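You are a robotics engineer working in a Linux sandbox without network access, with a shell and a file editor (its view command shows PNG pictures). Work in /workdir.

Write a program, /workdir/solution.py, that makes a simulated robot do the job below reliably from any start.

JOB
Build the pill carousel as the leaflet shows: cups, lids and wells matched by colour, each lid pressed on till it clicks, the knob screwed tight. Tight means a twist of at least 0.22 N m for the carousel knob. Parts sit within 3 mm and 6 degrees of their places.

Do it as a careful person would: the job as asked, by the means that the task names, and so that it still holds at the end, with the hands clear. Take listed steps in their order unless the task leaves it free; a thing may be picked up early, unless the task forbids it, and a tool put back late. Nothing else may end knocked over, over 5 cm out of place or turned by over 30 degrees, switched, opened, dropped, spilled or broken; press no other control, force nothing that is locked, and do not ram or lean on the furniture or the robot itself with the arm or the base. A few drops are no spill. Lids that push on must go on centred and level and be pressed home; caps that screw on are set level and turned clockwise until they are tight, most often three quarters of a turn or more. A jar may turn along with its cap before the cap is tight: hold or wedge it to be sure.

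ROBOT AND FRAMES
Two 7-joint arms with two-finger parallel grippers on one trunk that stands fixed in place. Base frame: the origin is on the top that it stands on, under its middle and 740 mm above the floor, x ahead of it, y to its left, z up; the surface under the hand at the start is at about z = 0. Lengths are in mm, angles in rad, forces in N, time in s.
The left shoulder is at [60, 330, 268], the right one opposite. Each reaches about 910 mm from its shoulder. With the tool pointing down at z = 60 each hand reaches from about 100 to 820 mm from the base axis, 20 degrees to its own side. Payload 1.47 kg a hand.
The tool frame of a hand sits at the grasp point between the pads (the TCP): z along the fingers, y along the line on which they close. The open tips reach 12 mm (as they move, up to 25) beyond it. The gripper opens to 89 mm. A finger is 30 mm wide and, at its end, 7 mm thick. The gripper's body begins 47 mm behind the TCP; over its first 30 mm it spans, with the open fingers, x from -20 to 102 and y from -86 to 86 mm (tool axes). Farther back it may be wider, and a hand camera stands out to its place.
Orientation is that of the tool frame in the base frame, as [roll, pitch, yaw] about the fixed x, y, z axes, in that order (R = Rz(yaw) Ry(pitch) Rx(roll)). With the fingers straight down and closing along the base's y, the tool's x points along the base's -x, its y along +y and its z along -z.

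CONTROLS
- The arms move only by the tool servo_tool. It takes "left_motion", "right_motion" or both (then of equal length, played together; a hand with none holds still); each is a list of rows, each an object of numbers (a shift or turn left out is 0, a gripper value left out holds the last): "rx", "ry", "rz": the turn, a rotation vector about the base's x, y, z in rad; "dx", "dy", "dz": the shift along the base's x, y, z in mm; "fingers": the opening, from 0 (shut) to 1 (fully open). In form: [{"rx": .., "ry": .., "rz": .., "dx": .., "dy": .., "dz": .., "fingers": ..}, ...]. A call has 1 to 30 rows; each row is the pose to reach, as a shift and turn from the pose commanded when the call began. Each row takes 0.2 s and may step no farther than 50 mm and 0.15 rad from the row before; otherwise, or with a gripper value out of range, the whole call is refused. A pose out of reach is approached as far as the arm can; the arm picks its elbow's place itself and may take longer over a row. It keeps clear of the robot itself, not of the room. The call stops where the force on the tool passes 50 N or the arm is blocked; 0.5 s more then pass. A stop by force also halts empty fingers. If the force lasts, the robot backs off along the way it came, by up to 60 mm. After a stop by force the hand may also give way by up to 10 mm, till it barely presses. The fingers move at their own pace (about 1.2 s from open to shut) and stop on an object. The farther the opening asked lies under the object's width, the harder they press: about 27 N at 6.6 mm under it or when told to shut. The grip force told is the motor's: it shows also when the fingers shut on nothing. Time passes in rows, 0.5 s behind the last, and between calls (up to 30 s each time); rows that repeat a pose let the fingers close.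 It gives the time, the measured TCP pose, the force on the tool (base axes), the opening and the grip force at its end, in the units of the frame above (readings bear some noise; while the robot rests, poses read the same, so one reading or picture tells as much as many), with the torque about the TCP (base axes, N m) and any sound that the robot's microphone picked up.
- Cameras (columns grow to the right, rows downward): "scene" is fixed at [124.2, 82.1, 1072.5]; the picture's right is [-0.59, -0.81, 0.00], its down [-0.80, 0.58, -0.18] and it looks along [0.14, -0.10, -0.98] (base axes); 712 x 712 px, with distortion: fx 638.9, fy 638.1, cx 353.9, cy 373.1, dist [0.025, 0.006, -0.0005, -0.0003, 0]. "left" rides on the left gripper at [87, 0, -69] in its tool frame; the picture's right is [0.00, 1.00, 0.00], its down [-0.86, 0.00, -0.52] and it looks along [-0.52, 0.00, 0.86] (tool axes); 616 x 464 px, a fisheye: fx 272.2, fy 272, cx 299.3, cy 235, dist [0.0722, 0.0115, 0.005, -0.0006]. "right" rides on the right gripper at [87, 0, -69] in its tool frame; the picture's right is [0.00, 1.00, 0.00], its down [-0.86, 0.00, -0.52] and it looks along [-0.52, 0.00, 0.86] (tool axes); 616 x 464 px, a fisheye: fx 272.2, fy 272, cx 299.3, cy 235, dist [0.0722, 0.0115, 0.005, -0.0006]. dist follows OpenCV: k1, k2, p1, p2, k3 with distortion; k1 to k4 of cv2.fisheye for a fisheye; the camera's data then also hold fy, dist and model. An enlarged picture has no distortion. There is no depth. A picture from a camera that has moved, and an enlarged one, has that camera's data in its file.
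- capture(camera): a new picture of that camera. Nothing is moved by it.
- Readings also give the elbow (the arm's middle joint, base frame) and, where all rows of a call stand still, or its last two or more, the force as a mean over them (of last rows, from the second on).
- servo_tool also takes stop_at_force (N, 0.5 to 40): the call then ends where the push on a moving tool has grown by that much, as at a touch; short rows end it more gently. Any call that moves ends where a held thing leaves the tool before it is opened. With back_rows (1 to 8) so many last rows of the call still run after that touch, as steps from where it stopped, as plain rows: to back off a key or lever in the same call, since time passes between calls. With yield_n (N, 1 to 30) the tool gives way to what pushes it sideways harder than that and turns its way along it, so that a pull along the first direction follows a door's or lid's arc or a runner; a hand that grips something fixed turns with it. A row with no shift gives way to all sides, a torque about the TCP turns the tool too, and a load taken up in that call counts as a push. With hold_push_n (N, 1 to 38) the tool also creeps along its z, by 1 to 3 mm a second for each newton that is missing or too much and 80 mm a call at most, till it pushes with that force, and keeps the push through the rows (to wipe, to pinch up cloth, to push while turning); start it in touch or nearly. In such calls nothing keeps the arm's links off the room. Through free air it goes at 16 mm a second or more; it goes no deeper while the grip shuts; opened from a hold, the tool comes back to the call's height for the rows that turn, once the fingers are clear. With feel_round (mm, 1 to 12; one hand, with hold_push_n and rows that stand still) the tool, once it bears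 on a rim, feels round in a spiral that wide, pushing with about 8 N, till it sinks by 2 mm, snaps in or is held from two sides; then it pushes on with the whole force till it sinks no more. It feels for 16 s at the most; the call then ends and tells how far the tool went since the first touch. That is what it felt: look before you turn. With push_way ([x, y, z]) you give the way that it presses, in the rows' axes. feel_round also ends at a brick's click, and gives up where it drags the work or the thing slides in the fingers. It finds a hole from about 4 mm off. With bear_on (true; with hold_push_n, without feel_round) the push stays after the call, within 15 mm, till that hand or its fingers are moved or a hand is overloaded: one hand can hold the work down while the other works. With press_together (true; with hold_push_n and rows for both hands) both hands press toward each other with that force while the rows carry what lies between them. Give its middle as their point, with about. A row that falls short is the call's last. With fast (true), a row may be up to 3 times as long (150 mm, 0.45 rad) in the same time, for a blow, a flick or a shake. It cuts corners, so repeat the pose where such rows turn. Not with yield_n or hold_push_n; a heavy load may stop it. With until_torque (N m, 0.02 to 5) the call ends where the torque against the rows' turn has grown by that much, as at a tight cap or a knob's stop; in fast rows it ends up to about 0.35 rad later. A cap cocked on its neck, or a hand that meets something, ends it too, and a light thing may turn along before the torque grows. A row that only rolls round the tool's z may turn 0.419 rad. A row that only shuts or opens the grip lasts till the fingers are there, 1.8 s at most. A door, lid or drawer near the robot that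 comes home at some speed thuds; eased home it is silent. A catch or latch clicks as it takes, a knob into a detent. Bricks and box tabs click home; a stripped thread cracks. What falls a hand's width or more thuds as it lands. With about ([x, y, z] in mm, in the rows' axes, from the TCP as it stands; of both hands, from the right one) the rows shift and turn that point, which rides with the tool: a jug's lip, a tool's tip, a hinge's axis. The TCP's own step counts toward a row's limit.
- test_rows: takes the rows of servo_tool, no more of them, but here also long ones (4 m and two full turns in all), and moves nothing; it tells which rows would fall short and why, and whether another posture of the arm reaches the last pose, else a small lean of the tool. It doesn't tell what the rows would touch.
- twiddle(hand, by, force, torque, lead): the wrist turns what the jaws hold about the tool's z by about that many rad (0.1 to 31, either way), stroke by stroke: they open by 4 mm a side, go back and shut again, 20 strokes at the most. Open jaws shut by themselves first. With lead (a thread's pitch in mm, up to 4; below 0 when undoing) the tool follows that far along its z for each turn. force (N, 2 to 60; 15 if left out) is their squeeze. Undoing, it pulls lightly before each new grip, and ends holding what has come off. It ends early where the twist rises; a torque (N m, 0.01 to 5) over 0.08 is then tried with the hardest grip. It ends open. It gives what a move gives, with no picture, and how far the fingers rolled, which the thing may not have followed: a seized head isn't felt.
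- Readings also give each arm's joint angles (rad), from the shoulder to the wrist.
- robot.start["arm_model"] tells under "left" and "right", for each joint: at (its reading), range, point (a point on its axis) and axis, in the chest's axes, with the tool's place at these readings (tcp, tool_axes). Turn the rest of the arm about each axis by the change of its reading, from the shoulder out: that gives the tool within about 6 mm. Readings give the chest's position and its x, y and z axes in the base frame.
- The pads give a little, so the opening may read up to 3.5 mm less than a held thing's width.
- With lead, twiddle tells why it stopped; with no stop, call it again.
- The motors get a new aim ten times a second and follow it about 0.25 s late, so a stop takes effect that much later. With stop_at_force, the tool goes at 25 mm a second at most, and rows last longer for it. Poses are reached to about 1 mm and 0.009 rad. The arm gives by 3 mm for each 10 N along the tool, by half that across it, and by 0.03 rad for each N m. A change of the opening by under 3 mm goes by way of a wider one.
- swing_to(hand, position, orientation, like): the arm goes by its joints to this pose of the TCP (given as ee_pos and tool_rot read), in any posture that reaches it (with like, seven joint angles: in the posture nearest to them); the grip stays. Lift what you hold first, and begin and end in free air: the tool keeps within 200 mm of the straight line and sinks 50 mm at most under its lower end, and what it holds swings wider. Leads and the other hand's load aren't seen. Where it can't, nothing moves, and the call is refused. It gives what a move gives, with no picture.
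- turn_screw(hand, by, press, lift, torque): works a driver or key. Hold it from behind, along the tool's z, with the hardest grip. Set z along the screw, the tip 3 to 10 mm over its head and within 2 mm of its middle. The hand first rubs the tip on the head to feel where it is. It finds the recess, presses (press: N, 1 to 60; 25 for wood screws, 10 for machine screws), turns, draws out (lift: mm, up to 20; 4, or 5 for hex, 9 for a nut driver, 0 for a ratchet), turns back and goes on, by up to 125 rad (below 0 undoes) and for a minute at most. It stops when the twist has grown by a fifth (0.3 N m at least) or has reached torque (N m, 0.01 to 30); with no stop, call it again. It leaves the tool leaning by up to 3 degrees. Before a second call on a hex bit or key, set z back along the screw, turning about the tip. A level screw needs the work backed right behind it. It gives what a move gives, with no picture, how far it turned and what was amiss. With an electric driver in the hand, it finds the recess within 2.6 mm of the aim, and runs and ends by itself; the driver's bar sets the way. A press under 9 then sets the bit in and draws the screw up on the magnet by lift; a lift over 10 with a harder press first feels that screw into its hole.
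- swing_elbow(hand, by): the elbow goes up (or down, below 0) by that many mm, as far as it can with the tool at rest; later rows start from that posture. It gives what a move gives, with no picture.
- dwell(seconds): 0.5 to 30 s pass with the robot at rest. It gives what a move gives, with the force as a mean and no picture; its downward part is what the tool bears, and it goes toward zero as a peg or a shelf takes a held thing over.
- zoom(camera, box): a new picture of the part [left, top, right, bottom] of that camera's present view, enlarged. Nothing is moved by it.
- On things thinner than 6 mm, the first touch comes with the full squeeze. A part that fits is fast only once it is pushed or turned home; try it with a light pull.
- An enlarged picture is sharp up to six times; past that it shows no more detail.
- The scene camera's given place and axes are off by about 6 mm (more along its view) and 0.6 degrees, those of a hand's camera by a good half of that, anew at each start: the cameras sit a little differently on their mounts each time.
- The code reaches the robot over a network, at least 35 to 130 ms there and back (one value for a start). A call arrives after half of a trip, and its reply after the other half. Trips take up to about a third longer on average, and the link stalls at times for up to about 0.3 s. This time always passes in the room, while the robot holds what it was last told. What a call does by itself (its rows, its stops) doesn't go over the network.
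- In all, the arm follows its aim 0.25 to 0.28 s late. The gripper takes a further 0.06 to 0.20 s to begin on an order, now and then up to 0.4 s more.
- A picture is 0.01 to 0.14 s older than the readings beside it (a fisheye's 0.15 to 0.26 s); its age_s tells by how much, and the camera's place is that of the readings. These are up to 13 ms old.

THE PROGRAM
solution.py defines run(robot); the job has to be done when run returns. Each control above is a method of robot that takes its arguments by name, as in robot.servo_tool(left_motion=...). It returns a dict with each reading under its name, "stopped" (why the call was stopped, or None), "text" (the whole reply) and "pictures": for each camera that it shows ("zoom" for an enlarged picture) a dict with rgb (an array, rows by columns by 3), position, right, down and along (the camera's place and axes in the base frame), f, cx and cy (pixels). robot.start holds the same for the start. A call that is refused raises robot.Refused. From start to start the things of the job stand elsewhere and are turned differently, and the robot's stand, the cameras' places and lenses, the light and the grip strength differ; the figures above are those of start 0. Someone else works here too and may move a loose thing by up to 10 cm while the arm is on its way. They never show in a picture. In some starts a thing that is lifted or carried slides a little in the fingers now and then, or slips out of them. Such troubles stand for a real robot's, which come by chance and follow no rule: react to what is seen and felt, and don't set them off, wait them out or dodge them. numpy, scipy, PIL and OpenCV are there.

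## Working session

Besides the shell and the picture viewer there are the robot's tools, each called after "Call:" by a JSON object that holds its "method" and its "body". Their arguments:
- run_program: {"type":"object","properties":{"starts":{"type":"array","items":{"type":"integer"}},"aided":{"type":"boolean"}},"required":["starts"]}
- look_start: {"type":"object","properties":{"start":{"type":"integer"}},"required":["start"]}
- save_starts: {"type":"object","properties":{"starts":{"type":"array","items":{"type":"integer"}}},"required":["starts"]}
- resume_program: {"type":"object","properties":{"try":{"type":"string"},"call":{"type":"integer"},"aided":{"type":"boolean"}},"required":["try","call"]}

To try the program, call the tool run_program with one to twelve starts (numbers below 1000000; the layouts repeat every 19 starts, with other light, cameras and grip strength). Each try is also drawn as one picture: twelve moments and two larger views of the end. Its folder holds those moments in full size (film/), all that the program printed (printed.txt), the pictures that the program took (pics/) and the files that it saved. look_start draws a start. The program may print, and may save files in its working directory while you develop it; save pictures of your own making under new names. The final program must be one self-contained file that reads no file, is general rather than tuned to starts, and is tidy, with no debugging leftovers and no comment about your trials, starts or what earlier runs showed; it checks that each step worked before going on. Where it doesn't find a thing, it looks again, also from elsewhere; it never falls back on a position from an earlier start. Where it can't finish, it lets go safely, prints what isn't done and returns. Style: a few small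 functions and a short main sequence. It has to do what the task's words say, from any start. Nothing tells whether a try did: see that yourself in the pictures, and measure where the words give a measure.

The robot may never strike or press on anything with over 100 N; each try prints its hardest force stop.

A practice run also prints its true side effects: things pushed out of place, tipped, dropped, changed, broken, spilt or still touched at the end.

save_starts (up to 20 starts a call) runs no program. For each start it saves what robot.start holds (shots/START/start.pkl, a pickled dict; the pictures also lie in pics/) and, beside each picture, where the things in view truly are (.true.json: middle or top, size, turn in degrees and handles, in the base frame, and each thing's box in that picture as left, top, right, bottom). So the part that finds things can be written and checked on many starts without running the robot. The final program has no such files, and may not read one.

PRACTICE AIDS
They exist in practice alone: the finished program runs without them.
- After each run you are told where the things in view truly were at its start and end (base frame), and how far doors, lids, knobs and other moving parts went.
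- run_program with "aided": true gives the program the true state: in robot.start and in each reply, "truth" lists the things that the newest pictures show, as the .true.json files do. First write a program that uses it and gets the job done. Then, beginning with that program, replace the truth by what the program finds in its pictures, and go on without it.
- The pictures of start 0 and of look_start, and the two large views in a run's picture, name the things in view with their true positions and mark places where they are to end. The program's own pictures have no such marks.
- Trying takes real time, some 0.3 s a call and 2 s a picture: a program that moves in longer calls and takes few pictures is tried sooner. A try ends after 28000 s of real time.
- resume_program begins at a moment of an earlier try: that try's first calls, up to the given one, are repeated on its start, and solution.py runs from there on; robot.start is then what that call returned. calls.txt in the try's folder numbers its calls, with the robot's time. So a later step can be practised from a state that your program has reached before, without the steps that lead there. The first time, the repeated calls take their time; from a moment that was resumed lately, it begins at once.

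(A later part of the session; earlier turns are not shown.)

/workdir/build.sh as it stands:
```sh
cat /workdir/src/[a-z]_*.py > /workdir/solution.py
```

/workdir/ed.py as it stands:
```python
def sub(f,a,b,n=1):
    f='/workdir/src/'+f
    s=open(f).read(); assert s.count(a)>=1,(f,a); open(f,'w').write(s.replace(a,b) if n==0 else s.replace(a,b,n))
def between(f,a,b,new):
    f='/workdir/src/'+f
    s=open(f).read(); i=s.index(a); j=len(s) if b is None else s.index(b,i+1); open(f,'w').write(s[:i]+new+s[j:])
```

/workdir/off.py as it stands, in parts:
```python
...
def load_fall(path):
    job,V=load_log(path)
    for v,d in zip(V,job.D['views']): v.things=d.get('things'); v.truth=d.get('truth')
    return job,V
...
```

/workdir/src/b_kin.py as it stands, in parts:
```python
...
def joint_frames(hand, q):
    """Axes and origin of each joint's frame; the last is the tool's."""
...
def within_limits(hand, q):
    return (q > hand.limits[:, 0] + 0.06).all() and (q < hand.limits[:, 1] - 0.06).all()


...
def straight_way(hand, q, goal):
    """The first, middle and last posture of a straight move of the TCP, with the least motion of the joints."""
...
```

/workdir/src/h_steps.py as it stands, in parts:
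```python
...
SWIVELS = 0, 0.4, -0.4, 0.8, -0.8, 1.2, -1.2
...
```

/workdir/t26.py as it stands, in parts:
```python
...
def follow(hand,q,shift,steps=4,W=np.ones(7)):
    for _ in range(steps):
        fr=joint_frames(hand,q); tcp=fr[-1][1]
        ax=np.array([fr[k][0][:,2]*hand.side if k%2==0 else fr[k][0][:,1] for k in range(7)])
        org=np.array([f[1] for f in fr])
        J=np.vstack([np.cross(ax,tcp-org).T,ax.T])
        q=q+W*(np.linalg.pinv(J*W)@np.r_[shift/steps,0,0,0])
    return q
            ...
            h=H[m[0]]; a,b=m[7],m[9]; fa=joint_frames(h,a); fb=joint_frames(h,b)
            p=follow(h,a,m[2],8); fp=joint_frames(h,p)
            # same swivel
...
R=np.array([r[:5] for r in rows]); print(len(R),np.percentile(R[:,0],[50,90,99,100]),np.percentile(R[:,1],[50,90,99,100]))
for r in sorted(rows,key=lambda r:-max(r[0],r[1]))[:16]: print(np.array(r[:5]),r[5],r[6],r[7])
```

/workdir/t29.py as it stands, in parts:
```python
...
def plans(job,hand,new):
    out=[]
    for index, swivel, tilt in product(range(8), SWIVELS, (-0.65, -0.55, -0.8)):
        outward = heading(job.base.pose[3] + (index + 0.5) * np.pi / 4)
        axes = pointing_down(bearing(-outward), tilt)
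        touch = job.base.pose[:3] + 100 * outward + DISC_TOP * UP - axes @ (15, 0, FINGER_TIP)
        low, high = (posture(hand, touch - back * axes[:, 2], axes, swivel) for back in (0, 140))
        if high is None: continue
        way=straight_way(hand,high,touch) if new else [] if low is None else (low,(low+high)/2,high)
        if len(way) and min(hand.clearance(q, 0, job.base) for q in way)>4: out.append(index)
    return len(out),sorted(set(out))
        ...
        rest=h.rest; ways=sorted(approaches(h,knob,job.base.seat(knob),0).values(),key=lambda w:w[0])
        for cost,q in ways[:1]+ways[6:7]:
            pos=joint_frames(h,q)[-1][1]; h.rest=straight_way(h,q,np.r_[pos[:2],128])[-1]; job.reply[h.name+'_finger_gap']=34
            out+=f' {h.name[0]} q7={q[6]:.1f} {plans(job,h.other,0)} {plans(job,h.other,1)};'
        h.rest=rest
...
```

```bash
cd /workdir; export OMP_NUM_THREADS=1; cat > e4.py <<'E'
from ed import *
between('b_kin.py','def straight_way','def arm_balls','''def straight_way(hand, q, goal):
    """The first, middle and last posture of a straight move of the TCP, with the least motion of the joints."""
    way, (axes, start) = [q], joint_frames(hand, q)[-1]
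    for target in [*np.linspace(start, goal, 5)[1:], goal, goal]:
        turns, origins = map(np.array, zip(*joint_frames(hand, way[-1])))
        hinges = np.where(np.arange(7)[:, None] % 2, turns[:, :, 1], hand.side * turns[:, :, 2])
        error = np.r_[target - origins[-1], np.cross(turns[-1].T, axes.T).sum(0) / 2]
        way.append(way[-1] + np.linalg.pinv(np.c_[np.cross(hinges, origins[-1] - origins), hinges].T) @ error)
    return way[0:3:2] + way[-1:] if np.linalg.norm(error) < 1 and within_limits(hand, np.array(way)) else []


''')
E
python e4.py; python t30.py | grep -E "real|pred"; python t29.py 0 > /tmp/a0.txt 2>&1 & python t29.py 1 > /tmp/a1.txt 2>&1; wait; sort /tmp/a0.txt /tmp/a1.txt
```

```text
   real [ 2.42 -0.83 -1.98  2.4  -0.23  0.44  1.68] [ 63.  37.  69. 239. 161.] 
   pred [ 2.42 -0.83 -1.98  2.39 -0.24  0.45  1.68] [ 64.  38.  69. 240. 162.] 
   real [ 2.09 -0.78 -1.88  2.54 -0.21  0.52  1.51] [ 56.  31.  66. 199. 160.] 
   pred [ 2.08 -0.78 -1.88  2.54 -0.22  0.52  1.52] [ 56.  31.  66. 198. 160.] 
   real [ 2.26 -0.82 -1.95  2.41 -0.23  0.5   1.6 ] [ 51.  24.  65. 234. 162.] 
   pred [ 2.26 -0.82 -1.95  2.41 -0.24  0.5   1.61] [ 51.  24.  65. 234. 162.] 
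   real [ 2.38 -0.81 -1.97  2.43 -0.21  0.4   1.69] [ 62.  36.  67. 230. 161.] 
   pred [ 2.38 -0.81 -1.96  2.43 -0.22  0.4   1.69] [ 62.  36.  67. 230. 161.] 
   real [ 1.14  0.44 -0.78  2.28  1.24  1.04  0.65] [ 60.  35.  74. 260. 181.] 
   pred [ 1.19  0.45 -0.82  2.28  1.25  1.05  0.65] [ 59.  34.  75. 260. 182.] 
   real [ 2.44 -0.79 -1.97  2.45 -0.19  0.36  1.71] [ 45.  19. 105. 225. 160.] 
   pred [ 2.44 -0.8  -1.97  2.45 -0.22  0.36  1.73] [ 45.  19. 105. 225. 160.] 
   real [ 1.19  0.44 -0.83  2.3   1.25  1.06  0.64] [ 61.  35.  63. 255. 181.] 
   pred [ 1.23  0.46 -0.87  2.3   1.27  1.07  0.64] [ 60.  35.  63. 254. 181.] 
   real [ 2.05 -0.7  -1.74  2.81 -0.14  0.27  1.59] [ 47.  21.  97. 122. 120.] 
   pred [] [] 
   real [-0.33  0.87  1.06  2.2  -0.23  0.37  1.86] [ 72.  47. 102. 215. 134.] 
   pred [-0.33  0.87  1.06  2.21 -0.23  0.36  1.86] [ 72.  46. 101. 214. 134.] 
   real [-0.39  0.84  1.05  2.07 -0.18  0.97  1.18] [ 53.  27.  60. 243. 145.] 
   pred [-0.4   0.85  1.07  2.07 -0.2   0.97  1.19] [ 52.  26.  61. 241. 144.] 
   real [-0.48  0.31  0.89  2.51  0.82  0.59  0.86] [ 52.  27.  58. 152.  98.] 
   pred [-0.5   0.31  0.91  2.51  0.81  0.58  0.87] [ 52.  27.  57. 150.  96.] 
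19  r q7=0.1 (12, [5, 6]) (8, [5]); r q7=0.6 (12, [5, 6]) (8, [5]); l q7=0.0 (5, [2]) (1, [2]); l q7=0.6 (5, [2]) (1, [2]);
20  r q7=0.0 (9, [5]) (4, [5, 7]); r q7=0.6 (9, [5]) (4, [5, 7]); l q7=-0.0 (3, [2]) (1, [2]); l q7=-0.6 (3, [2]) (1, [2]);
21  r q7=0.1 (10, [0, 5, 7]) (10, [5, 7]); r q7=0.6 (10, [0, 5, 7]) (10, [5, 7]); l q7=-0.0 (3, [2]) (5, [1, 2]); l q7=-0.5 (3, [2]) (5, [1, 2]);
22  r q7=0.0 (16, [4, 5, 6]) (11, [4, 5]); r q7=0.5 (16, [4, 5, 6]) (11, [4, 5]); l q7=0.1 (5, [1, 2]) (4, [2]); l q7=0.6 (5, [1, 2]) (4, [2]);
23  r q7=-0.0 (11, [5, 6]) (9, [5, 6]); r q7=-0.5 (11, [5, 6]) (9, [5, 6]); l q7=0.0 (5, [0, 2]) (5, [0, 2]); l q7=0.6 (5, [0, 2]) (5, [0, 2]);
24  r q7=0.0 (16, [4, 5, 6]) (10, [4, 5]); r q7=0.5 (16, [4, 5, 6]) (10, [4, 5]); l q7=-0.1 (4, [2]) (1, [2]); l q7=-0.6 (4, [2]) (1, [2]);
25  r q7=-0.0 (14, [4, 5, 6]) (13, [4, 5, 6]); r q7=-0.5 (14, [4, 5, 6]) (13, [4, 5, 6]); l q7=0.0 (4, [0, 2]) (4, [0, 2]); l q7=0.6 (4, [0, 2]) (4, [0, 2]);
26  r q7=-0.0 (8, [5]) (3, [5]); r q7=-0.5 (8, [5]) (3, [5]); l q7=0.0 (3, [2]) (2, [2]); l q7=0.5 (3, [2]) (2, [2]);
27  r q7=0.1 (17, [4, 5, 6]) (6, [4, 5]); r q7=0.6 (17, [4, 5, 6]) (6, [4, 5]); l q7=-0.1 (12, [1, 2, 4]) (8, [1, 2, 4]); l q7=-0.6 (11, [1, 2, 4]) (8, [1, 2, 4]);
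28  r q7=0.0 (19, [4, 5, 6]) (11, [4, 5, 6]); r q7=0.5 (19, [4, 5, 6]) (11, [4, 5, 6]); l q7=-0.0 (11, [2, 3, 4]) (8, [2, 3, 4]); l q7=-0.5 (11, [2, 3, 4]) (8, [2, 3, 4]);
29  r q7=0.1 (16, [3, 4, 5]) (10, [3, 4, 5]); r q7=0.6 (16, [3, 4, 5]) (10, [3, 4, 5]); l q7=0.1 (12, [2, 3, 4]) (10, [2, 3, 4]); l q7=0.6 (12, [2, 3, 4]) (10, [2, 3, 4]);
30  r q7=0.1 (14, [4, 5, 6]) (13, [4, 5]); r q7=0.6 (13, [4, 5]) (13, [4, 5]); l q7=0.1 (7, [0, 2, 3]) (4, [0, 3]); l q7=0.6 (7, [0, 2, 3]) (4, [0, 3]);
31  r q7=0.0 (21, [4, 5, 6]) (12, [4, 5, 6]); r q7=0.6 (21, [4, 5, 6]) (12, [4, 5, 6]); l q7=0.0 (14, [2, 3, 4]) (11, [2, 3, 4]); l q7=0.5 (14, [2, 3, 4]) (11, [2, 3, 4]);
33  r q7=0.1 (15, [4, 5]) (9, [4, 5]); r q7=0.6 (15, [4, 5]) (9, [4, 5]); l q7=0.0 (1, [4]) (3, [2, 4]); l q7=0.5 (1, [4]) (3, [2, 4]);
34  r q7=0.0 (15, [4, 5]) (10, [4, 5]); r q7=0.6 (15, [4, 5]) (10, [4, 5]); l q7=-0.1 (2, [2]) (1, [2]); l q7=-0.6 (2, [2]) (1, [2]);
35  r q7=0.0 (8, [5]) (2, [5]); r q7=0.6 (8, [5]) (2, [5]); l q7=-0.1 (4, [2]) (3, [2]); l q7=-0.6 (4, [2]) (3, [2]);
36  r q7=0.0 (15, [5, 6]) (8, [5, 6]); r q7=0.6 (15, [5, 6]) (8, [5, 6]); l q7=-0.0 (14, [1, 2, 4]) (10, [1, 2, 4]); l q7=-0.6 (14, [1, 2, 4]) (10, [1, 2, 4]);
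37  r q7=0.0 (13, [4, 5, 6]) (7, [4, 5]); r q7=0.6 (13, [4, 5, 6]) (7, [4, 5]); l q7=-0.0 (4, [2]) (0, []); l q7=-0.6 (4, [2]) (0, []);
```

```bash
cd /workdir; export OMP_NUM_THREADS=1; cat > e4.py <<'E'
from ed import *
sub('b_kin.py','np.linspace(start, goal, 5)[1:], goal, goal]','np.linspace(start, goal, 7)[1:], goal, goal]')
sub('b_kin.py','way[0:3:2] + way[-1:]','way[::4]')
sub('k_knob.py','product(range(8), SWIVELS, (-0.65, -0.55, -0.8))','product(range(8), np.linspace(-1.4, 1.4, 15), (-0.65, -0.55, -0.8))')
E
python e4.py; sed -i 's/product(range(8), SWIVELS, /product(range(8), np.linspace(-1.4, 1.4, 15), /; s/{plans(job,h.other,0)} //; s/ways\[:1\]+ways\[6:7\]/ways[:1]/' t29.py; python t30.py | grep -E "pred" | cut -c1-60;  python t29.py 0 > /tmp/a0.txt 2>&1 & python t29.py 1 > /tmp/a1.txt 2>&1; wait; sort /tmp/a0.txt /tmp/a1.txt
```

```text
   pred [ 2.42 -0.83 -1.98  2.39 -0.24  0.45  1.68] [ 64.  3
   pred [ 2.08 -0.78 -1.88  2.54 -0.22  0.52  1.52] [ 56.  3
   pred [ 2.26 -0.82 -1.95  2.41 -0.24  0.5   1.62] [ 51.  2
   pred [ 2.37 -0.82 -1.96  2.43 -0.22  0.4   1.7 ] [ 62.  3
   pred [ 1.18  0.45 -0.82  2.28  1.25  1.05  0.65] [ 59.  3
   pred [ 2.44 -0.8  -1.97  2.45 -0.22  0.36  1.73] [ 45.  1
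   pred [ 1.23  0.45 -0.87  2.3   1.27  1.07  0.64] [ 60.  3
   pred [] [] 
   pred [-0.33  0.87  1.06  2.21 -0.24  0.36  1.87] [ 72.  4
   pred [-0.4   0.85  1.07  2.07 -0.21  0.97  1.19] [ 52.  2
   pred [-0.49  0.31  0.9   2.51  0.81  0.58  0.87] [ 52.  2
19  r q7=0.1 (17, [5, 6]); l q7=0.0 (7, [2]);
20  r q7=0.0 (16, [5, 7]); l q7=-0.0 (5, [2]);
21  r q7=0.1 (23, [5, 6, 7]); l q7=-0.0 (10, [1, 2]);
22  r q7=0.0 (27, [4, 5, 6]); l q7=0.1 (11, [1, 2, 4]);
23  r q7=-0.0 (19, [5, 6]); l q7=0.0 (12, [0, 1, 2]);
24  r q7=0.0 (24, [4, 5]); l q7=-0.1 (5, [2]);
25  r q7=-0.0 (27, [4, 5, 6, 7]); l q7=0.0 (11, [0, 1, 2]);
26  r q7=-0.0 (4, [5]); l q7=0.0 (3, [2]);
27  r q7=0.1 (19, [4, 5]); l q7=-0.1 (13, [1, 2, 4]);
28  r q7=0.0 (20, [5, 6]); l q7=-0.0 (15, [2, 3, 4]);
29  r q7=0.1 (21, [3, 4, 5]); l q7=0.1 (20, [2, 3, 4]);
30  r q7=0.1 (27, [4, 5, 6]); l q7=0.1 (13, [0, 2, 3]);
31  r q7=0.0 (22, [4, 5, 6]); l q7=0.0 (24, [2, 3, 4]);
33  r q7=0.1 (18, [4, 5]); l q7=0.0 (7, [2, 4]);
34  r q7=0.0 (25, [4, 5]); l q7=-0.1 (6, [0, 2]);
35  r q7=0.0 (11, [5]); l q7=-0.1 (4, [0, 2]);
36  r q7=0.0 (16, [5, 6]); l q7=-0.0 (20, [1, 2, 4]);
37  r q7=0.0 (24, [4, 5]); l q7=-0.0 (4, [2]);
```

```bash
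cd /workdir; export OMP_NUM_THREADS=1; cat > t31.py <<'E'
from off import *
job,V=load_fall('runs/029_start26'); hand=job.hands[1]
q=np.array([1.4,-0.87,-1.23,2.72,-0.21,0.85,1.66]); goal=joint_frames(hand,np.array([2.05,-0.7,-1.74,2.81,-0.14,0.27,1.59]))[-1][1]
way, (axes, start) = [q], joint_frames(hand, q)[-1]
print(start,goal)
for target in [*np.linspace(start, goal, 7)[1:], goal, goal]:
    turns, origins = map(np.array, zip(*joint_frames(hand, way[-1])))
    hinges = np.where(np.arange(7)[:, None] % 2, turns[:, :, 1], hand.side * turns[:, :, 2])
    error = np.r_[target - origins[-1], np.cross(turns[-1].T, axes.T).sum(0) / 2]
    J=np.c_[np.cross(hinges, origins[-1] - origins), hinges].T
    way.append(way[-1] + np.linalg.pinv(J) @ error); print(way[-1],error,np.linalg.svd(J/np.r_[[300]*3,[1]*3][:,None])[1][-1].round(3))
E
python t31.py
```

```text
[322.53 153.58 150.67] [292.96  76.19  43.91]
[ 1.45 -0.83 -1.29  2.75 -0.21  0.76  1.65] [ -4.93 -12.9  -17.79   0.     0.     0.  ] 0.352
[ 1.53 -0.79 -1.35  2.78 -0.21  0.67  1.64] [ -5.03 -15.84 -15.97  -0.     0.    -0.  ] 0.331
[ 1.63 -0.75 -1.43  2.8  -0.2   0.57  1.63] [ -5.26 -16.46 -15.57  -0.     0.    -0.  ] 0.311
[ 1.75 -0.72 -1.52  2.81 -0.18  0.47  1.61] [ -5.6  -17.31 -15.    -0.     0.    -0.  ] 0.292
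[ 1.89 -0.7  -1.63  2.81 -0.17  0.37  1.6 ] [ -5.9  -18.21 -14.33  -0.     0.    -0.  ] 0.278
[ 2.05 -0.69 -1.76  2.81 -0.15  0.28  1.59] [ -6.04 -19.04 -13.55  -0.01   0.    -0.  ] 0.273
[ 2.05 -0.69 -1.73  2.8  -0.14  0.28  1.61] [-0.97 -6.7   4.99 -0.01  0.   -0.  ] 0.278
[ 2.05 -0.7  -1.74  2.8  -0.14  0.28  1.6 ] [ 0.34  0.93 -0.85  0.   -0.    0.  ] 0.281
```

```bash
cd /workdir; export OMP_NUM_THREADS=1; cat > e4.py <<'E'
from ed import *
between('b_kin.py','def straight_way','def arm_balls','''def straight_way(hand, q, goal):
    """The first, middle and last posture of a straight move of the TCP, with the least motion of the joints."""
    way, (axes, start) = [q], joint_frames(hand, q)[-1]
    for target in [*np.linspace(start, goal, 5)[1:], goal, goal]:
        turns, origins = map(np.array, zip(*joint_frames(hand, way[-1])))
        hinges = np.where(np.arange(7)[:, None] % 2, turns[:, :, 1], hand.side * turns[:, :, 2])
        levers = origins[6] - origins[[0, 0, 0, 3, 4, 5, 6]]
        error = np.r_[target - origins[6], np.cross(turns[6].T, axes.T).sum(0) / 2]
        way.append(way[-1] + np.linalg.pinv(np.c_[np.cross(hinges, levers), hinges].T) @ error)
    return [q, way[2], way[-1]] if np.linalg.norm(error) < 1 and within_limits(hand, np.array(way)) else []


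''')
E
python e4.py; python t30.py | grep -E "real|pred" | cut -c1-60;  python t29.py 0 > /tmp/a0.txt 2>&1 & python t29.py 1 > /tmp/a1.txt 2>&1; wait; sort /tmp/a0.txt /tmp/a1.txt; python - <<'E'
s=open('t26.py').read()
s=s.replace("p=follow(h,a,m[2],8); fp","w=straight_way(h,a,fb[-1][1]); p=w[-1] if w else b; none+=[(a,b)]*(not w); fp").replace("rows=[]","rows=[]; none=[]")
s+="\nprint(len(none))\nfor n in none: print(*n)"
open('t26.py','w').write(s.replace("-max(r[0],r[1]))[:16]","-r[0])[:6]"))
E
python t26.py
```

```text
   real [ 2.42 -0.83 -1.98  2.4  -0.23  0.44  1.68] [ 63.  3
   pred [ 2.42 -0.83 -1.98  2.39 -0.23  0.45  1.67] [ 64.  3
   real [ 2.09 -0.78 -1.88  2.54 -0.21  0.52  1.51] [ 56.  3
   pred [ 2.08 -0.78 -1.88  2.54 -0.21  0.52  1.52] [ 56.  3
   real [ 2.26 -0.82 -1.95  2.41 -0.23  0.5   1.6 ] [ 51.  2
   pred [ 2.26 -0.82 -1.95  2.41 -0.23  0.5   1.61] [ 51.  2
   real [ 2.38 -0.81 -1.97  2.43 -0.21  0.4   1.69] [ 62.  3
   pred [ 2.38 -0.81 -1.97  2.43 -0.22  0.4   1.69] [ 62.  3
   real [ 1.14  0.44 -0.78  2.28  1.24  1.04  0.65] [ 60.  3
   pred [ 1.16  0.44 -0.8   2.28  1.24  1.04  0.66] [ 59.  3
   real [ 2.44 -0.79 -1.97  2.45 -0.19  0.36  1.71] [ 45.  1
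   pred [ 2.44 -0.8  -1.97  2.45 -0.21  0.36  1.73] [ 45.  1
   real [ 1.19  0.44 -0.83  2.3   1.25  1.06  0.64] [ 61.  3
   pred [ 1.2   0.44 -0.85  2.3   1.26  1.05  0.64] [ 60.  3
   real [ 2.05 -0.7  -1.74  2.81 -0.14  0.27  1.59] [ 47.  2
   pred [ 2.05 -0.7  -1.75  2.81 -0.16  0.27  1.61] [ 47.  2
   real [-0.33  0.87  1.06  2.2  -0.23  0.37  1.86] [ 72.  4
   pred [-0.33  0.87  1.06  2.21 -0.23  0.36  1.86] [ 72.  4
   real [-0.39  0.84  1.05  2.07 -0.18  0.97  1.18] [ 53.  2
   pred [-0.4   0.84  1.06  2.07 -0.2   0.97  1.19] [ 52.  2
   real [-0.48  0.31  0.89  2.51  0.82  0.59  0.86] [ 52.  2
   pred [-0.52  0.32  0.93  2.51  0.79  0.57  0.88] [ 52.  2
19  r q7=0.1 (16, [5, 6]); l q7=0.0 (7, [2]);
20  r q7=0.0 (16, [5, 7]); l q7=-0.0 (6, [0, 2]);
21  r q7=0.1 (22, [5, 6, 7]); l q7=-0.0 (9, [1, 2]);
22  r q7=0.0 (26, [4, 5, 6]); l q7=0.1 (11, [2, 4]);
23  r q7=-0.0 (19, [5, 6, 7]); l q7=0.0 (12, [0, 1, 2]);
24  r q7=0.0 (27, [4, 5, 6]); l q7=-0.1 (5, [2]);
25  r q7=-0.0 (27, [4, 5, 6, 7]); l q7=0.0 (11, [0, 1, 2]);
26  r q7=-0.0 (14, [5]); l q7=0.0 (5, [2]);
27  r q7=0.1 (24, [4, 5]); l q7=-0.1 (22, [1, 2, 4]);
28  r q7=0.0 (21, [4, 5, 6]); l q7=-0.0 (22, [2, 3, 4]);
29  r q7=0.1 (30, [3, 4, 5]); l q7=0.1 (22, [2, 3, 4]);
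30  r q7=0.1 (26, [4, 5]); l q7=0.1 (11, [0, 2, 3]);
31  r q7=0.0 (23, [4, 5, 6]); l q7=0.0 (28, [2, 3, 4]);
33  r q7=0.1 (28, [4, 5]); l q7=0.0 (6, [2, 4]);
34  r q7=0.0 (27, [4, 5, 7]); l q7=-0.1 (6, [0, 2]);
35  r q7=0.0 (16, [5]); l q7=-0.1 (8, [0, 2]);
36  r q7=0.0 (16, [5, 6]); l q7=-0.0 (24, [1, 2, 4]);
37  r q7=0.0 (27, [4, 5, 6]); l q7=-0.0 (6, [2]);
373 [  0.78   3.74  13.8  311.83] [  2.04  44.42 142.02 262.82]
[ 311.83   37.29   -1.19   -0.57 -123.54] [-2.08 -1.45  0.82  2.91  1.28  1.96  0.98] [-1.13 -0.59  0.35  3.08  1.19  0.78  1.02] [-2.02 -1.41  1.22  3.05  1.65  1.81  0.89]
[  40.96  144.71    0.      1.07 -126.5 ] [ 1.64 -0.27 -1.59  3.04 -0.15 -0.92 -0.28] [ 2.39 -1.02 -2.4   2.85 -0.17 -1.36 -0.82] [ 2.53 -0.93 -2.53  2.84 -0.2  -1.39 -0.66]
[  17.92   20.52   -0.05   -0.57 -123.4 ] [ 1.27  0.62 -0.11  1.57 -0.05  0.4  -2.94] [ 1.19  0.84 -0.03  1.57 -0.29  0.17 -2.75] [ 1.27  0.84 -0.11  1.58 -0.05  0.16 -2.91]
[  16.65  140.98    0.02    1.07 -126.52] [ 1.44 -0.44 -1.47  3.09 -0.29 -0.8  -0.46] [ 2.24 -1.04 -2.38  2.92 -0.33 -1.23 -0.97] [ 2.28 -1.   -2.41  2.91 -0.33 -1.24 -0.92]
[  12.7    19.72    0.06   -0.6  -129.44] [-1.58 -0.51  1.29  2.36  0.07  1.4  -0.83] [-2.08 -0.52  1.89  2.47  0.19  1.03 -0.76] [-2.11 -0.48  1.92  2.47  0.14  1.02 -0.73]
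[  12.46   51.83    0.8     1.07 -127.06] [-1.04 -0.41  1.32  2.58 -0.62  1.2   2.3 ] [-1.76 -0.62  2.09  2.56 -0.52  0.87  2.48] [-1.8  -0.59  2.12  2.56 -0.57  0.89  2.51]
6
[-0.18 -0.87 -0.48  3.09 -0.71  0.33 -2.79] [ 0.7  -0.65 -1.58  2.89 -2.36  0.39 -1.51]
[-0.05  0.43 -0.31  1.84  0.41  1.94 -2.92] [-0.07  0.69 -0.28  1.85  0.45  1.7  -3.04]
[ 0.14 -1.09 -0.77  2.96 -0.25  0.93  2.05] [ 0.41 -0.62 -1.25  3.1  -0.28  0.31  1.77]
[ 0.1  -0.23  1.22  2.89  0.15 -0.55  0.2 ] [-1.01 -0.77  2.31  2.78 -0.04 -1.03  0.69]
[ 0.59 -0.79 -0.65  3.    0.64  0.99 -2.03] [ 1.3  -0.01 -1.25  2.92  1.29  1.   -2.87]
[ 2.44 -0.49 -0.96  2.45 -0.6   1.52 -0.25] [ 2.65 -0.   -1.29  2.6  -0.39  0.96 -0.42]
```

```bash
cd /workdir; sh build.sh; cp -r src old/src7; python -c "import ast;ast.parse(open('solution.py').read());print('ok')"
```

```text
ok
```

Call:
{"method": "run_program", "body": {"starts": [50,51,52,53,54,55,56,46,45,43,42,41]}}

```text
start 50: the program ran to its end; ended at 1320 s after 587 calls; force stops 0; side effects: none; picture: runs/038_start50/film.png
truly, at the start (base frame, mm): carousel base middle [317.0, -178.0, 50.0], turned -92.0 degrees; red pill cup middle [401.0, 108.0, 21.0], turned -163.0 degrees; orange pill cup middle [465.0, 0.0, 21.0], turned 1.0 degrees; yellow pill cup middle [391.0, 42.0, 21.0], turned 11.0 degrees; green pill cup middle [506.0, 134.0, 21.0], turned 102.0 degrees; blue pill cup middle [326.0, 161.0, 21.0], turned 99.0 degrees; purple pill cup middle [205.0, -19.0, 21.0], turned 95.0 degrees; pink pill cup middle [503.0, 196.0, 21.0], turned -93.0 degrees; grey pill cup middle [282.0, 89.0, 21.0], turned -153.0 degrees; spacer sleeve middle [229.0, 167.0, 26.0], turned -172.0 degrees; carousel cover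 middle [653.0, 74.0, 13.0], turned -103.0 degrees; red cup lid middle [393.0, -330.0, 7.0], turned -81.0 degrees; orange cup lid middle [390.0, -557.0, 7.0], turned -8.0 degrees; yellow cup lid middle [517.0, -425.0, 7.0], turned -89.0 degrees; green cup lid middle [253.0, -331.0, 7.0], turned -101.0 degrees; blue cup lid middle [185.0, -415.0, 7.0], turned -51.0 degrees
truly, at the end (base frame, mm): carousel base middle [317.0, -178.0, 50.0], turned -93.0 degrees; red pill cup middle [248.0, -175.0, 35.0], turned -154.0 degrees; orange pill cup middle [271.0, -127.0, 35.0], turned -20.0 degrees; yellow pill cup middle [320.0, -109.0, 35.0], turned -69.0 degrees; green pill cup middle [368.0, -132.0, 35.0], turned 32.0 degrees; blue pill cup middle [385.0, -181.0, 35.0], turned 108.0 degrees; purple pill cup middle [363.0, -228.0, 35.0], turned 55.0 degrees; pink pill cup middle [314.0, -245.0, 35.0], turned 66.0 degrees; grey pill cup middle [266.0, -224.0, 35.0], turned -104.0 degrees; spacer sleeve middle [317.0, -178.0, 40.0], turned 148.0 degrees; carousel cover middle [317.0, -178.0, 78.0], turned 155.0 degrees; red cup lid middle [248.0, -175.0, 53.0], turned 7.0 degrees; orange cup lid middle [271.0, -127.0, 53.0], turned 71.0 degrees; yellow cup lid middle [320.0, -109.0, 53.0], turned -40.0 degrees; green cup lid middle [368.0, -132.0, 53.0], turned -142.0 degrees; blue cup lid middle [385.0, -181.0, 53.0], turned 58.0 degrees




































































































































































































































































































































































































































































































































































































































































































































































































































































































































































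






























































































































































































































































































































































































































































































































































































































































































































































































































































































































































































































































































































































































































































































































































































































































































































































































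END 1320.2 1666.9272546768188 19

start 51: the program ran to its end; ended at 1128 s after 501 calls; force stops 0; side effects: none; picture: runs/038_start51/film.png
truly, at the start (base frame, mm): carousel base middle [342.0, -78.0, 50.0], turned -93.0 degrees; red pill cup middle [271.0, 280.0, 21.0], turned 58.0 degrees; orange pill cup middle [428.0, 237.0, 21.0], turned 86.0 degrees; yellow pill cup middle [301.0, 113.0, 21.0], turned -98.0 degrees; green pill cup middle [537.0, 265.0, 21.0], turned -48.0 degrees; blue pill cup middle [396.0, 162.0, 21.0], turned 3.0 degrees; purple pill cup middle [215.0, 93.0, 21.0], turned 136.0 degrees; pink pill cup middle [369.0, 273.0, 21.0], turned -166.0 degrees; grey pill cup middle [272.0, 213.0, 21.0], turned -140.0 degrees; spacer sleeve middle [456.0, 146.0, 26.0], turned -165.0 degrees; carousel cover middle [625.0, 129.0, 13.0], turned -92.0 degrees; red cup lid middle [382.0, -231.0, 7.0], turned -84.0 degrees; orange cup lid middle [388.0, -479.0, 7.0], turned 4.0 degrees; yellow cup lid middle [469.0, -269.0, 7.0], turned -133.0 degrees; green cup lid middle [201.0, -229.0, 7.0], turned -93.0 degrees; blue cup lid middle [360.0, -396.0, 7.0], turned 80.0 degrees
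truly, at the end (base frame, mm): carousel base middle [341.0, -78.0, 50.0], turned -95.0 degrees; red pill cup middle [274.0, -72.0, 35.0], turned 27.0 degrees; orange pill cup middle [297.0, -26.0, 35.0], turned 115.0 degrees; yellow pill cup middle [347.0, -10.0, 35.0], turned -90.0 degrees; green pill cup middle [393.0, -35.0, 35.0], turned -36.0 degrees; blue pill cup middle [409.0, -84.0, 35.0], turned -78.0 degrees; purple pill cup middle [385.0, -130.0, 35.0], turned -146.0 degrees; pink pill cup middle [335.0, -146.0, 35.0], turned 172.0 degrees; grey pill cup middle [289.0, -122.0, 35.0], turned 179.0 degrees; spacer sleeve middle [341.0, -79.0, 40.0], turned -176.0 degrees; carousel cover middle [341.0, -78.0, 78.0], turned 153.0 degrees; red cup lid middle [274.0, -72.0, 53.0], turned -36.0 degrees; orange cup lid middle [297.0, -26.0, 53.0], turned 72.0 degrees; yellow cup lid middle [347.0, -10.0, 53.0], turned -165.0 degrees; green cup lid middle [393.0, -35.0, 53.0], turned -35.0 degrees; blue cup lid middle [409.0, -84.0, 53.0], turned 168.0 degrees



































































































































































































































































































































































































































































































































































































































































































































































































































































































































































































































































































































































































































































































































































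































































































































































































































































































































































































































































































































































































































































































































































































































































































































































































































































































































































































END 1127.7 1489.1191589832306 19

start 52: the program ran to its end; ended at 995 s after 421 calls; force stops 0; side effects: none; picture: runs/038_start52/film.png
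truly, at the start (base frame, mm): carousel base middle [274.0, 21.0, 50.0], turned -95.0 degrees; red pill cup middle [263.0, 407.0, 21.0], turned 93.0 degrees; orange pill cup middle [461.0, 232.0, 21.0], turned -92.0 degrees; yellow pill cup middle [433.0, 167.0, 21.0], turned -53.0 degrees; green pill cup middle [474.0, 314.0, 21.0], turned 105.0 degrees; blue pill cup middle [343.0, 199.0, 21.0], turned -63.0 degrees; purple pill cup middle [180.0, 187.0, 21.0], turned 90.0 degrees; pink pill cup middle [333.0, 286.0, 21.0], turned 62.0 degrees; grey pill cup middle [248.0, 181.0, 21.0], turned 148.0 degrees; spacer sleeve middle [396.0, 361.0, 26.0], turned 20.0 degrees; carousel cover middle [627.0, 234.0, 13.0], turned -77.0 degrees; red cup lid middle [381.0, -133.0, 7.0], turned -76.0 degrees; orange cup lid middle [314.0, -323.0, 7.0], turned 118.0 degrees; yellow cup lid middle [459.0, -220.0, 7.0], turned -148.0 degrees; green cup lid middle [254.0, -148.0, 7.0], turned -99.0 degrees; blue cup lid middle [221.0, -271.0, 7.0], turned -79.0 degrees
truly, at the end (base frame, mm): carousel base middle [274.0, 21.0, 50.0], turned -94.0 degrees; red pill cup middle [206.0, 27.0, 35.0], turned -45.0 degrees; orange pill cup middle [229.0, 73.0, 35.0], turned -61.0 degrees; yellow pill cup middle [279.0, 89.0, 35.0], turned -62.0 degrees; green pill cup middle [326.0, 66.0, 35.0], turned 76.0 degrees; blue pill cup middle [342.0, 16.0, 35.0], turned -112.0 degrees; purple pill cup middle [319.0, -30.0, 35.0], turned 160.0 degrees; pink pill cup middle [270.0, -46.0, 35.0], turned 42.0 degrees; grey pill cup middle [223.0, -24.0, 35.0], turned 119.0 degrees; spacer sleeve middle [275.0, 21.0, 40.0], turned -37.0 degrees; carousel cover middle [274.0, 22.0, 78.0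], turned 154.0 degrees; red cup lid middle [206.0, 27.0, 53.0], turned -45.0 degrees; orange cup lid middle [229.0, 73.0, 53.0], turned 119.0 degrees; yellow cup lid middle [279.0, 89.0, 53.0], turned -108.0 degrees; green cup lid middle [326.0, 66.0, 53.0], turned -58.0 degrees; blue cup lid middle [342.0, 16.0, 53.0], turned -79.0 degrees








































































































































































































































































































































































































































































































































































































































































































































































































































































































































































































































































































































































































































































































































































































































































































































































































































































































































































































































































































































































































































































































































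



























































































































































































































































































































































































































END 994.7 1393.1718592643738 19

start 53: the program ran to its end; ended at 1828 s after 965 calls; force stops 0; side effects: none; picture: runs/038_start53/film.png
truly, at the start (base frame, mm): carousel base middle [338.0, 27.0, 50.0], turned -90.0 degrees; red pill cup middle [185.0, 303.0, 21.0], turned -67.0 degrees; orange pill cup middle [403.0, 239.0, 21.0], turned 98.0 degrees; yellow pill cup middle [279.0, 171.0, 21.0], turned -108.0 degrees; green pill cup middle [353.0, 320.0, 21.0], turned -86.0 degrees; blue pill cup middle [347.0, 196.0, 21.0], turned -81.0 degrees; purple pill cup middle [145.0, 95.0, 21.0], turned -72.0 degrees; pink pill cup middle [366.0, 398.0, 21.0], turned -118.0 degrees; grey pill cup middle [157.0, 208.0, 21.0], turned -21.0 degrees; spacer sleeve middle [478.0, 82.0, 26.0], turned -119.0 degrees; carousel cover middle [612.0, 299.0, 13.0], turned -169.0 degrees; red cup lid middle [366.0, -144.0, 7.0], turned -100.0 degrees; orange cup lid middle [225.0, -226.0, 7.0], turned -87.0 degrees; yellow cup lid middle [468.0, -219.0, 7.0], turned -52.0 degrees; green cup lid middle [149.0, -95.0, 7.0], turned -172.0 degrees; blue cup lid middle [271.0, -371.0, 7.0], turned 169.0 degrees
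truly, at the end (base frame, mm): carousel base middle [337.0, 28.0, 50.0], turned -91.0 degrees; orange pill cup middle [290.0, 76.0, 35.0], turned 138.0 degrees; yellow pill cup middle [338.0, 95.0, 35.0], turned -88.0 degrees; green pill cup middle [387.0, 75.0, 35.0], turned -105.0 degrees; blue pill cup middle [406.0, 27.0, 35.0], turned -131.0 degrees; purple pill cup middle [386.0, -20.0, 35.0], turned 18.0 degrees; pink pill cup middle [337.0, -40.0, 35.0], turned -148.0 degrees; grey pill cup middle [289.0, -20.0, 35.0], turned -22.0 degrees; spacer sleeve middle [338.0, 27.0, 40.0], turned -113.0 degrees; carousel cover middle [338.0, 28.0, 79.0], turned 145.0 degrees; red cup lid middle [269.0, 28.0, 53.0], turned -120.0 degrees; orange cup lid middle [290.0, 76.0, 53.0], turned 15.0 degrees; yellow cup lid middle [338.0, 95.0, 53.0], turned -2.0 degrees; green cup lid middle [387.0, 75.0, 53.0], turned -132.0 degrees; blue cup lid middle [406.0, 27.0, 53.0], turned 60.0 degrees; purple cup lid middle [386.0, -20.0, 53.0], turned -65.0 degrees















































































































































































































































































































































































































































































































































































































































































































































































































































































































































































































































































































































































































































































































































































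



















































































































































































































































































































































































































































































































































































































































































































































































































































































































































































































































































































































































END 1828.0 1830.3416409492493 17

start 54: the program ran to its end; ended at 1314 s after 551 calls; force stops 0; side effects: none; picture: runs/038_start54/film.png
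truly, at the start (base frame, mm): carousel base middle [293.0, -30.0, 50.0], turned -90.0 degrees; red pill cup middle [166.0, 315.0, 21.0], turned -54.0 degrees; orange pill cup middle [331.0, 137.0, 21.0], turned 139.0 degrees; yellow pill cup middle [273.0, 124.0, 21.0], turned -84.0 degrees; green pill cup middle [442.0, 270.0, 21.0], turned -113.0 degrees; blue pill cup middle [321.0, 233.0, 21.0], turned -106.0 degrees; purple pill cup middle [179.0, 136.0, 21.0], turned 150.0 degrees; pink pill cup middle [262.0, 305.0, 21.0], turned 76.0 degrees; grey pill cup middle [166.0, 251.0, 21.0], turned 95.0 degrees; spacer sleeve middle [459.0, 104.0, 26.0], turned -176.0 degrees; carousel cover middle [595.0, 262.0, 13.0], turned -9.0 degrees; red cup lid middle [220.0, -199.0, 7.0], turned -19.0 degrees; orange cup lid middle [295.0, -317.0, 7.0], turned -92.0 degrees; yellow cup lid middle [362.0, -299.0, 7.0], turned -57.0 degrees; green cup lid middle [123.0, -198.0, 7.0], turned 152.0 degrees; blue cup lid middle [174.0, -434.0, 7.0], turned 8.0 degrees
truly, at the end (base frame, mm): carousel base middle [293.0, -31.0, 50.0], turned -91.0 degrees; red pill cup middle [226.0, -30.0, 35.0], turned -165.0 degrees; orange pill cup middle [246.0, 18.0, 35.0], turned -161.0 degrees; yellow pill cup middle [294.0, 38.0, 35.0], turned -85.0 degrees; green pill cup middle [342.0, 17.0, 35.0], turned -174.0 degrees; blue pill cup middle [362.0, -32.0, 35.0], turned 162.0 degrees; purple pill cup middle [341.0, -79.0, 35.0], turned -140.0 degrees; pink pill cup middle [293.0, -99.0, 35.0], turned -36.0 degrees; grey pill cup middle [245.0, -79.0, 35.0], turned 67.0 degrees; spacer sleeve middle [294.0, -31.0, 40.0], turned -176.0 degrees; carousel cover middle [294.0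, -31.0, 78.0], turned 157.0 degrees; red cup lid middle [226.0, -30.0, 53.0], turned -20.0 degrees; orange cup lid middle [246.0, 18.0, 53.0], turned -23.0 degrees; yellow cup lid middle [294.0, 38.0, 53.0], turned -57.0 degrees; green cup lid middle [342.0, 17.0, 53.0], turned -147.0 degrees; blue cup lid middle [362.0, -32.0, 53.0], turned 127.0 degrees

























































































































































































































































































































































































































































































































































































































































































































































































































































































































































































































































































































































































































































































































































































































































































































































































































































































































































































































































































































































































































































































































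









































































































































































































































































































































































































































END 1313.8 1697.2849786281586 19

start 55: the program ran to its end; ended at 1334 s after 640 calls; force stops 0; side effects: none; picture: runs/038_start55/film.png
truly, at the start (base frame, mm): carousel base middle [333.0, -258.0, 50.0], turned -88.0 degrees; red pill cup middle [137.0, 45.0, 21.0], turned -140.0 degrees; orange pill cup middle [437.0, -8.0, 21.0], turned 138.0 degrees; yellow pill cup middle [319.0, -97.0, 21.0], turned -85.0 degrees; green pill cup middle [370.0, 106.0, 21.0], turned -137.0 degrees; blue pill cup middle [315.0, -24.0, 21.0], turned -141.0 degrees; purple pill cup middle [145.0, -189.0, 21.0], turned -121.0 degrees; pink pill cup middle [407.0, -72.0, 21.0], turned -179.0 degrees; grey pill cup middle [208.0, -27.0, 21.0], turned -26.0 degrees; spacer sleeve middle [419.0, -404.0, 26.0], turned 54.0 degrees; carousel cover middle [616.0, 16.0, 13.0], turned 145.0 degrees; red cup lid middle [360.0, -423.0, 7.0], turned -102.0 degrees; orange cup lid middle [356.0, -585.0, 7.0], turned -71.0 degrees; yellow cup lid middle [463.0, -529.0, 7.0], turned 107.0 degrees; green cup lid middle [292.0, -435.0, 7.0], turned 155.0 degrees; blue cup lid middle [139.0, -561.0, 7.0], turned -153.0 degrees
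truly, at the end (base frame, mm): carousel base middle [333.0, -260.0, 50.0], turned -88.0 degrees; red pill cup middle [265.0, -263.0, 35.0], turned -130.0 degrees; orange pill cup middle [283.0, -213.0, 35.0], turned 117.0 degrees; yellow pill cup middle [331.0, -191.0, 35.0], turned -146.0 degrees; green pill cup middle [379.0, -210.0, 35.0], turned -169.0 degrees; blue pill cup middle [401.0, -257.0, 35.0], turned 98.0 degrees; purple pill cup middle [383.0, -306.0, 35.0], turned -143.0 degrees; pink pill cup middle [335.0, -328.0, 35.0], turned 73.0 degrees; grey pill cup middle [287.0, -310.0, 35.0], turned -156.0 degrees; spacer sleeve middle [333.0, -260.0, 40.0], turned 83.0 degrees; carousel cover middle [333.0, -260.0, 78.0], turned 161.0 degrees; red cup lid middle [265.0, -263.0, 53.0], turned -3.0 degrees; orange cup lid middle [283.0, -213.0, 53.0], turned -2.0 degrees; yellow cup lid middle [331.0, -191.0, 53.0], turned -174.0 degrees; green cup lid middle [379.0, -210.0, 53.0], turned 144.0 degrees; blue cup lid middle [401.0, -257.0, 53.0], turned 16.0 degrees























































































































































































































































































































































































































































































































































































































































































































































































































































































































































































































































































































































































































































































































































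











































































































































































































































































































































































































































































































































































































































































































































































































































































































































































































































































































































































































END 1334.2 1720.8639962673187 19

start 56: the program ran to its end; ended at 1074 s after 460 calls; force stops 0; side effects: none; picture: runs/038_start56/film.png
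truly, at the start (base frame, mm): carousel base middle [327.0, -72.0, 50.0], turned -88.0 degrees; red pill cup middle [288.0, 206.0, 21.0], turned -150.0 degrees; orange pill cup middle [462.0, 167.0, 21.0], turned -81.0 degrees; yellow pill cup middle [442.0, 84.0, 21.0], turned 104.0 degrees; green pill cup middle [459.0, 271.0, 21.0], turned -96.0 degrees; blue pill cup middle [364.0, 130.0, 21.0], turned -121.0 degrees; purple pill cup middle [231.0, 84.0, 21.0], turned 118.0 degrees; pink pill cup middle [385.0, 212.0, 21.0], turned -140.0 degrees; grey pill cup middle [218.0, 201.0, 21.0], turned -114.0 degrees; spacer sleeve middle [309.0, 278.0, 26.0], turned -51.0 degrees; carousel cover middle [635.0, 169.0, 13.0], turned 39.0 degrees; red cup lid middle [332.0, -235.0, 7.0], turned -85.0 degrees; orange cup lid middle [314.0, -401.0, 7.0], turned 117.0 degrees; yellow cup lid middle [407.0, -311.0, 7.0], turned -98.0 degrees; green cup lid middle [237.0, -260.0, 7.0], turned -141.0 degrees; blue cup lid middle [144.0, -431.0, 7.0], turned -31.0 degrees
truly, at the end (base frame, mm): carousel base middle [327.0, -72.0, 50.0], turned -88.0 degrees; red pill cup middle [259.0, -74.0, 35.0], turned 130.0 degrees; orange pill cup middle [276.0, -26.0, 35.0], turned -40.0 degrees; yellow pill cup middle [324.0, -4.0, 35.0], turned 115.0 degrees; green pill cup middle [373.0, -23.0, 35.0], turned -156.0 degrees; blue pill cup middle [395.0, -69.0, 35.0], turned -160.0 degrees; purple pill cup middle [377.0, -118.0, 35.0], turned -162.0 degrees; pink pill cup middle [330.0, -140.0, 35.0], turned 161.0 degrees; grey pill cup middle [281.0, -121.0, 35.0], turned -129.0 degrees; spacer sleeve middle [327.0, -72.0, 40.0], turned -101.0 degrees; carousel cover middle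 [327.0, -72.0, 78.0], turned 160.0 degrees; red cup lid middle [259.0, -74.0, 53.0], turned -25.0 degrees; orange cup lid middle [276.0, -26.0, 53.0], turned 176.0 degrees; yellow cup lid middle [324.0, -4.0, 53.0], turned -137.0 degrees; green cup lid middle [373.0, -23.0, 53.0], turned -122.0 degrees; blue cup lid middle [395.0, -69.0, 53.0], turned 118.0 degrees















































































































































































































































































































































































































































































































































































































































































































































































































































































































































































































































































































































































































































































































































































































































































































































































































































































































































































































































































































































































































































































































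



















































































































































































































































































































































































































































END 1073.9 1452.4011738300323 19

start 46: the program ran to its end; ended at 1289 s after 585 calls; force stops 0; side effects: none; picture: runs/038_start46/film.png
truly, at the start (base frame, mm): carousel base middle [359.0, -112.0, 50.0], turned -79.0 degrees; red pill cup middle [296.0, 187.0, 21.0], turned 130.0 degrees; orange pill cup middle [415.0, 115.0, 21.0], turned -111.0 degrees; yellow pill cup middle [445.0, 59.0, 21.0], turned 91.0 degrees; green pill cup middle [399.0, 177.0, 21.0], turned 40.0 degrees; blue pill cup middle [347.0, 82.0, 21.0], turned -103.0 degrees; purple pill cup middle [173.0, -79.0, 21.0], turned 118.0 degrees; pink pill cup middle [442.0, 238.0, 21.0], turned 156.0 degrees; grey pill cup middle [163.0, 124.0, 21.0], turned 157.0 degrees; spacer sleeve middle [223.0, 225.0, 26.0], turned 69.0 degrees; carousel cover middle [598.0, 147.0, 13.0], turned -12.0 degrees; red cup lid middle [344.0, -295.0, 7.0], turned -91.0 degrees; orange cup lid middle [462.0, -522.0, 7.0], turned -39.0 degrees; yellow cup lid middle [404.0, -406.0, 7.0], turned -101.0 degrees; green cup lid middle [137.0, -219.0, 7.0], turned 144.0 degrees; blue cup lid middle [299.0, -449.0, 7.0], turned -75.0 degrees
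truly, at the end (base frame, mm): carousel base middle [359.0, -113.0, 50.0], turned -79.0 degrees; red pill cup middle [293.0, -125.0, 35.0], turned 60.0 degrees; orange pill cup middle [304.0, -74.0, 35.0], turned 129.0 degrees; yellow pill cup middle [346.0, -46.0, 35.0], turned 120.0 degrees; green pill cup middle [398.0, -56.0, 35.0], turned 10.0 degrees; blue pill cup middle [427.0, -100.0, 35.0], turned -124.0 degrees; purple pill cup middle [416.0, -152.0, 35.0], turned -143.0 degrees; pink pill cup middle [371.0, -179.0, 35.0], turned -137.0 degrees; grey pill cup middle [321.0, -168.0, 35.0], turned 156.0 degrees; spacer sleeve middle [360.0, -113.0, 40.0], turned 78.0 degrees; carousel cover middle [360.0, -113.0, 78.0], turned 168.0 degrees; red cup lid middle [293.0, -125.0, 53.0], turned -12.0 degrees; orange cup lid middle [304.0, -74.0, 53.0], turned 30.0 degrees; yellow cup lid middle [346.0, -46.0, 53.0], turned -71.0 degrees; green cup lid middle [398.0, -56.0, 53.0], turned 54.0 degrees; blue cup lid middle [427.0, -100.0, 53.0], turned 64.0 degrees
































































































































































































































































































































































































































































































































































































































































































































































































































































































































































































































































































































































































































































































































































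


































































































































































































































































































































































































































































































































































































































































































































































































































































































































































































































































































































































































END 1289.2 1645.4709641933441 19

start 45: the program ran to its end; ended at 2419 s after 1328 calls; force stops 0; side effects: none; picture: runs/038_start45/film.png
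truly, at the start (base frame, mm): carousel base middle [250.0, -20.0, 50.0], turned -90.0 degrees; red pill cup middle [-9.0, 216.0, 21.0], turned 0.0 degrees; orange pill cup middle [301.0, 130.0, 21.0], turned -105.0 degrees; yellow pill cup middle [241.0, 132.0, 21.0], turned -4.0 degrees; green pill cup middle [307.0, 292.0, 21.0], turned 145.0 degrees; blue pill cup middle [238.0, 216.0, 21.0], turned 26.0 degrees; purple pill cup middle [60.0, 107.0, 21.0], turned 150.0 degrees; pink pill cup middle [206.0, 293.0, 21.0], turned -78.0 degrees; grey pill cup middle [168.0, 185.0, 21.0], turned -43.0 degrees; spacer sleeve middle [414.0, -102.0, 26.0], turned -14.0 degrees; carousel cover middle [455.0, 205.0, 13.0], turned -84.0 degrees; red cup lid middle [180.0, -173.0, 7.0], turned -33.0 degrees; orange cup lid middle [205.0, -405.0, 7.0], turned -14.0 degrees; yellow cup lid middle [361.0, -290.0, 7.0], turned -64.0 degrees; green cup lid middle [152.0, -280.0, 7.0], turned -103.0 degrees; blue cup lid middle [134.0, -431.0, 7.0], turned -139.0 degrees
truly, at the end (base frame, mm): carousel base middle [250.0, -20.0, 50.0], turned -90.0 degrees; red pill cup middle [182.0, -20.0, 35.0], turned 140.0 degrees; orange pill cup middle [202.0, 29.0, 35.0], turned -45.0 degrees; yellow pill cup middle [250.0, 49.0, 35.0], turned 18.0 degrees; green pill cup middle [299.0, 29.0, 35.0], turned 86.0 degrees; blue pill cup middle [318.0, -19.0, 35.0], turned 36.0 degrees; purple pill cup middle [299.0, -68.0, 35.0], turned -130.0 degrees; pink pill cup middle [251.0, -88.0, 35.0], turned -126.0 degrees; grey pill cup middle [203.0, -68.0, 35.0], turned -114.0 degrees; spacer sleeve middle [250.0, -20.0, 40.0], turned -5.0 degrees; carousel cover middle [251.0, -20.0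, 79.0], turned 159.0 degrees; red cup lid middle [182.0, -20.0, 53.0], turned -32.0 degrees; orange cup lid middle [202.0, 29.0, 53.0], turned 86.0 degrees; yellow cup lid middle [250.0, 49.0, 53.0], turned -64.0 degrees; green cup lid middle [299.0, 29.0, 53.0], turned 7.0 degrees; blue cup lid middle [318.0, -19.0, 53.0], turned -20.0 degrees




































































































































































































































































































































































































































































































































































































































































































































































































































































































































































































































































































































































































































































































































































































































































































































































































































































































































































































































































































































































































































































































































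































































































































































































































































































































































































































END 2418.9 2379.459345817566 18

start 43: the program ran to its end; ended at 1003 s after 427 calls; force stops 0; side effects: none; picture: runs/038_start43/film.png
truly, at the start (base frame, mm): carousel base middle [340.0, -83.0, 50.0], turned -89.0 degrees; red pill cup middle [119.0, 150.0, 21.0], turned 36.0 degrees; orange pill cup middle [426.0, 190.0, 21.0], turned 24.0 degrees; yellow pill cup middle [322.0, 101.0, 21.0], turned -137.0 degrees; green pill cup middle [358.0, 219.0, 21.0], turned 173.0 degrees; blue pill cup middle [312.0, 164.0, 21.0], turned -90.0 degrees; purple pill cup middle [154.0, 80.0, 21.0], turned -172.0 degrees; pink pill cup middle [274.0, 238.0, 21.0], turned -119.0 degrees; grey pill cup middle [209.0, 174.0, 21.0], turned -44.0 degrees; spacer sleeve middle [377.0, 115.0, 26.0], turned 80.0 degrees; carousel cover middle [603.0, 153.0, 13.0], turned 42.0 degrees; red cup lid middle [184.0, -138.0, 7.0], turned -79.0 degrees; orange cup lid middle [299.0, -433.0, 7.0], turned 21.0 degrees; yellow cup lid middle [371.0, -320.0, 7.0], turned 42.0 degrees; green cup lid middle [202.0, -236.0, 7.0], turned -102.0 degrees; blue cup lid middle [156.0, -401.0, 7.0], turned -84.0 degrees
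truly, at the end (base frame, mm): carousel base middle [341.0, -85.0, 50.0], turned -88.0 degrees; red pill cup middle [273.0, -87.0, 35.0], turned -4.0 degrees; orange pill cup middle [292.0, -38.0, 35.0], turned -115.0 degrees; yellow pill cup middle [339.0, -17.0, 35.0], turned -32.0 degrees; green pill cup middle [388.0, -35.0, 35.0], turned 174.0 degrees; blue pill cup middle [409.0, -82.0, 35.0], turned -129.0 degrees; purple pill cup middle [391.0, -131.0, 35.0], turned -83.0 degrees; pink pill cup middle [343.0, -152.0, 35.0], turned -119.0 degrees; grey pill cup middle [294.0, -134.0, 35.0], turned -24.0 degrees; spacer sleeve middle [340.0, -86.0, 40.0], turned 71.0 degrees; carousel cover middle [341.0, -84.0, 78.0], turned 160.0 degrees; red cup lid middle [273.0, -87.0, 53.0], turned -89.0 degrees; orange cup lid middle [292.0, -38.0, 53.0], turned 82.0 degrees; yellow cup lid middle [339.0, -17.0, 53.0], turned 53.0 degrees; green cup lid middle [388.0, -35.0, 53.0], turned -51.0 degrees; blue cup lid middle [409.0, -82.0, 53.0], turned 29.0 degrees








































































































































































































































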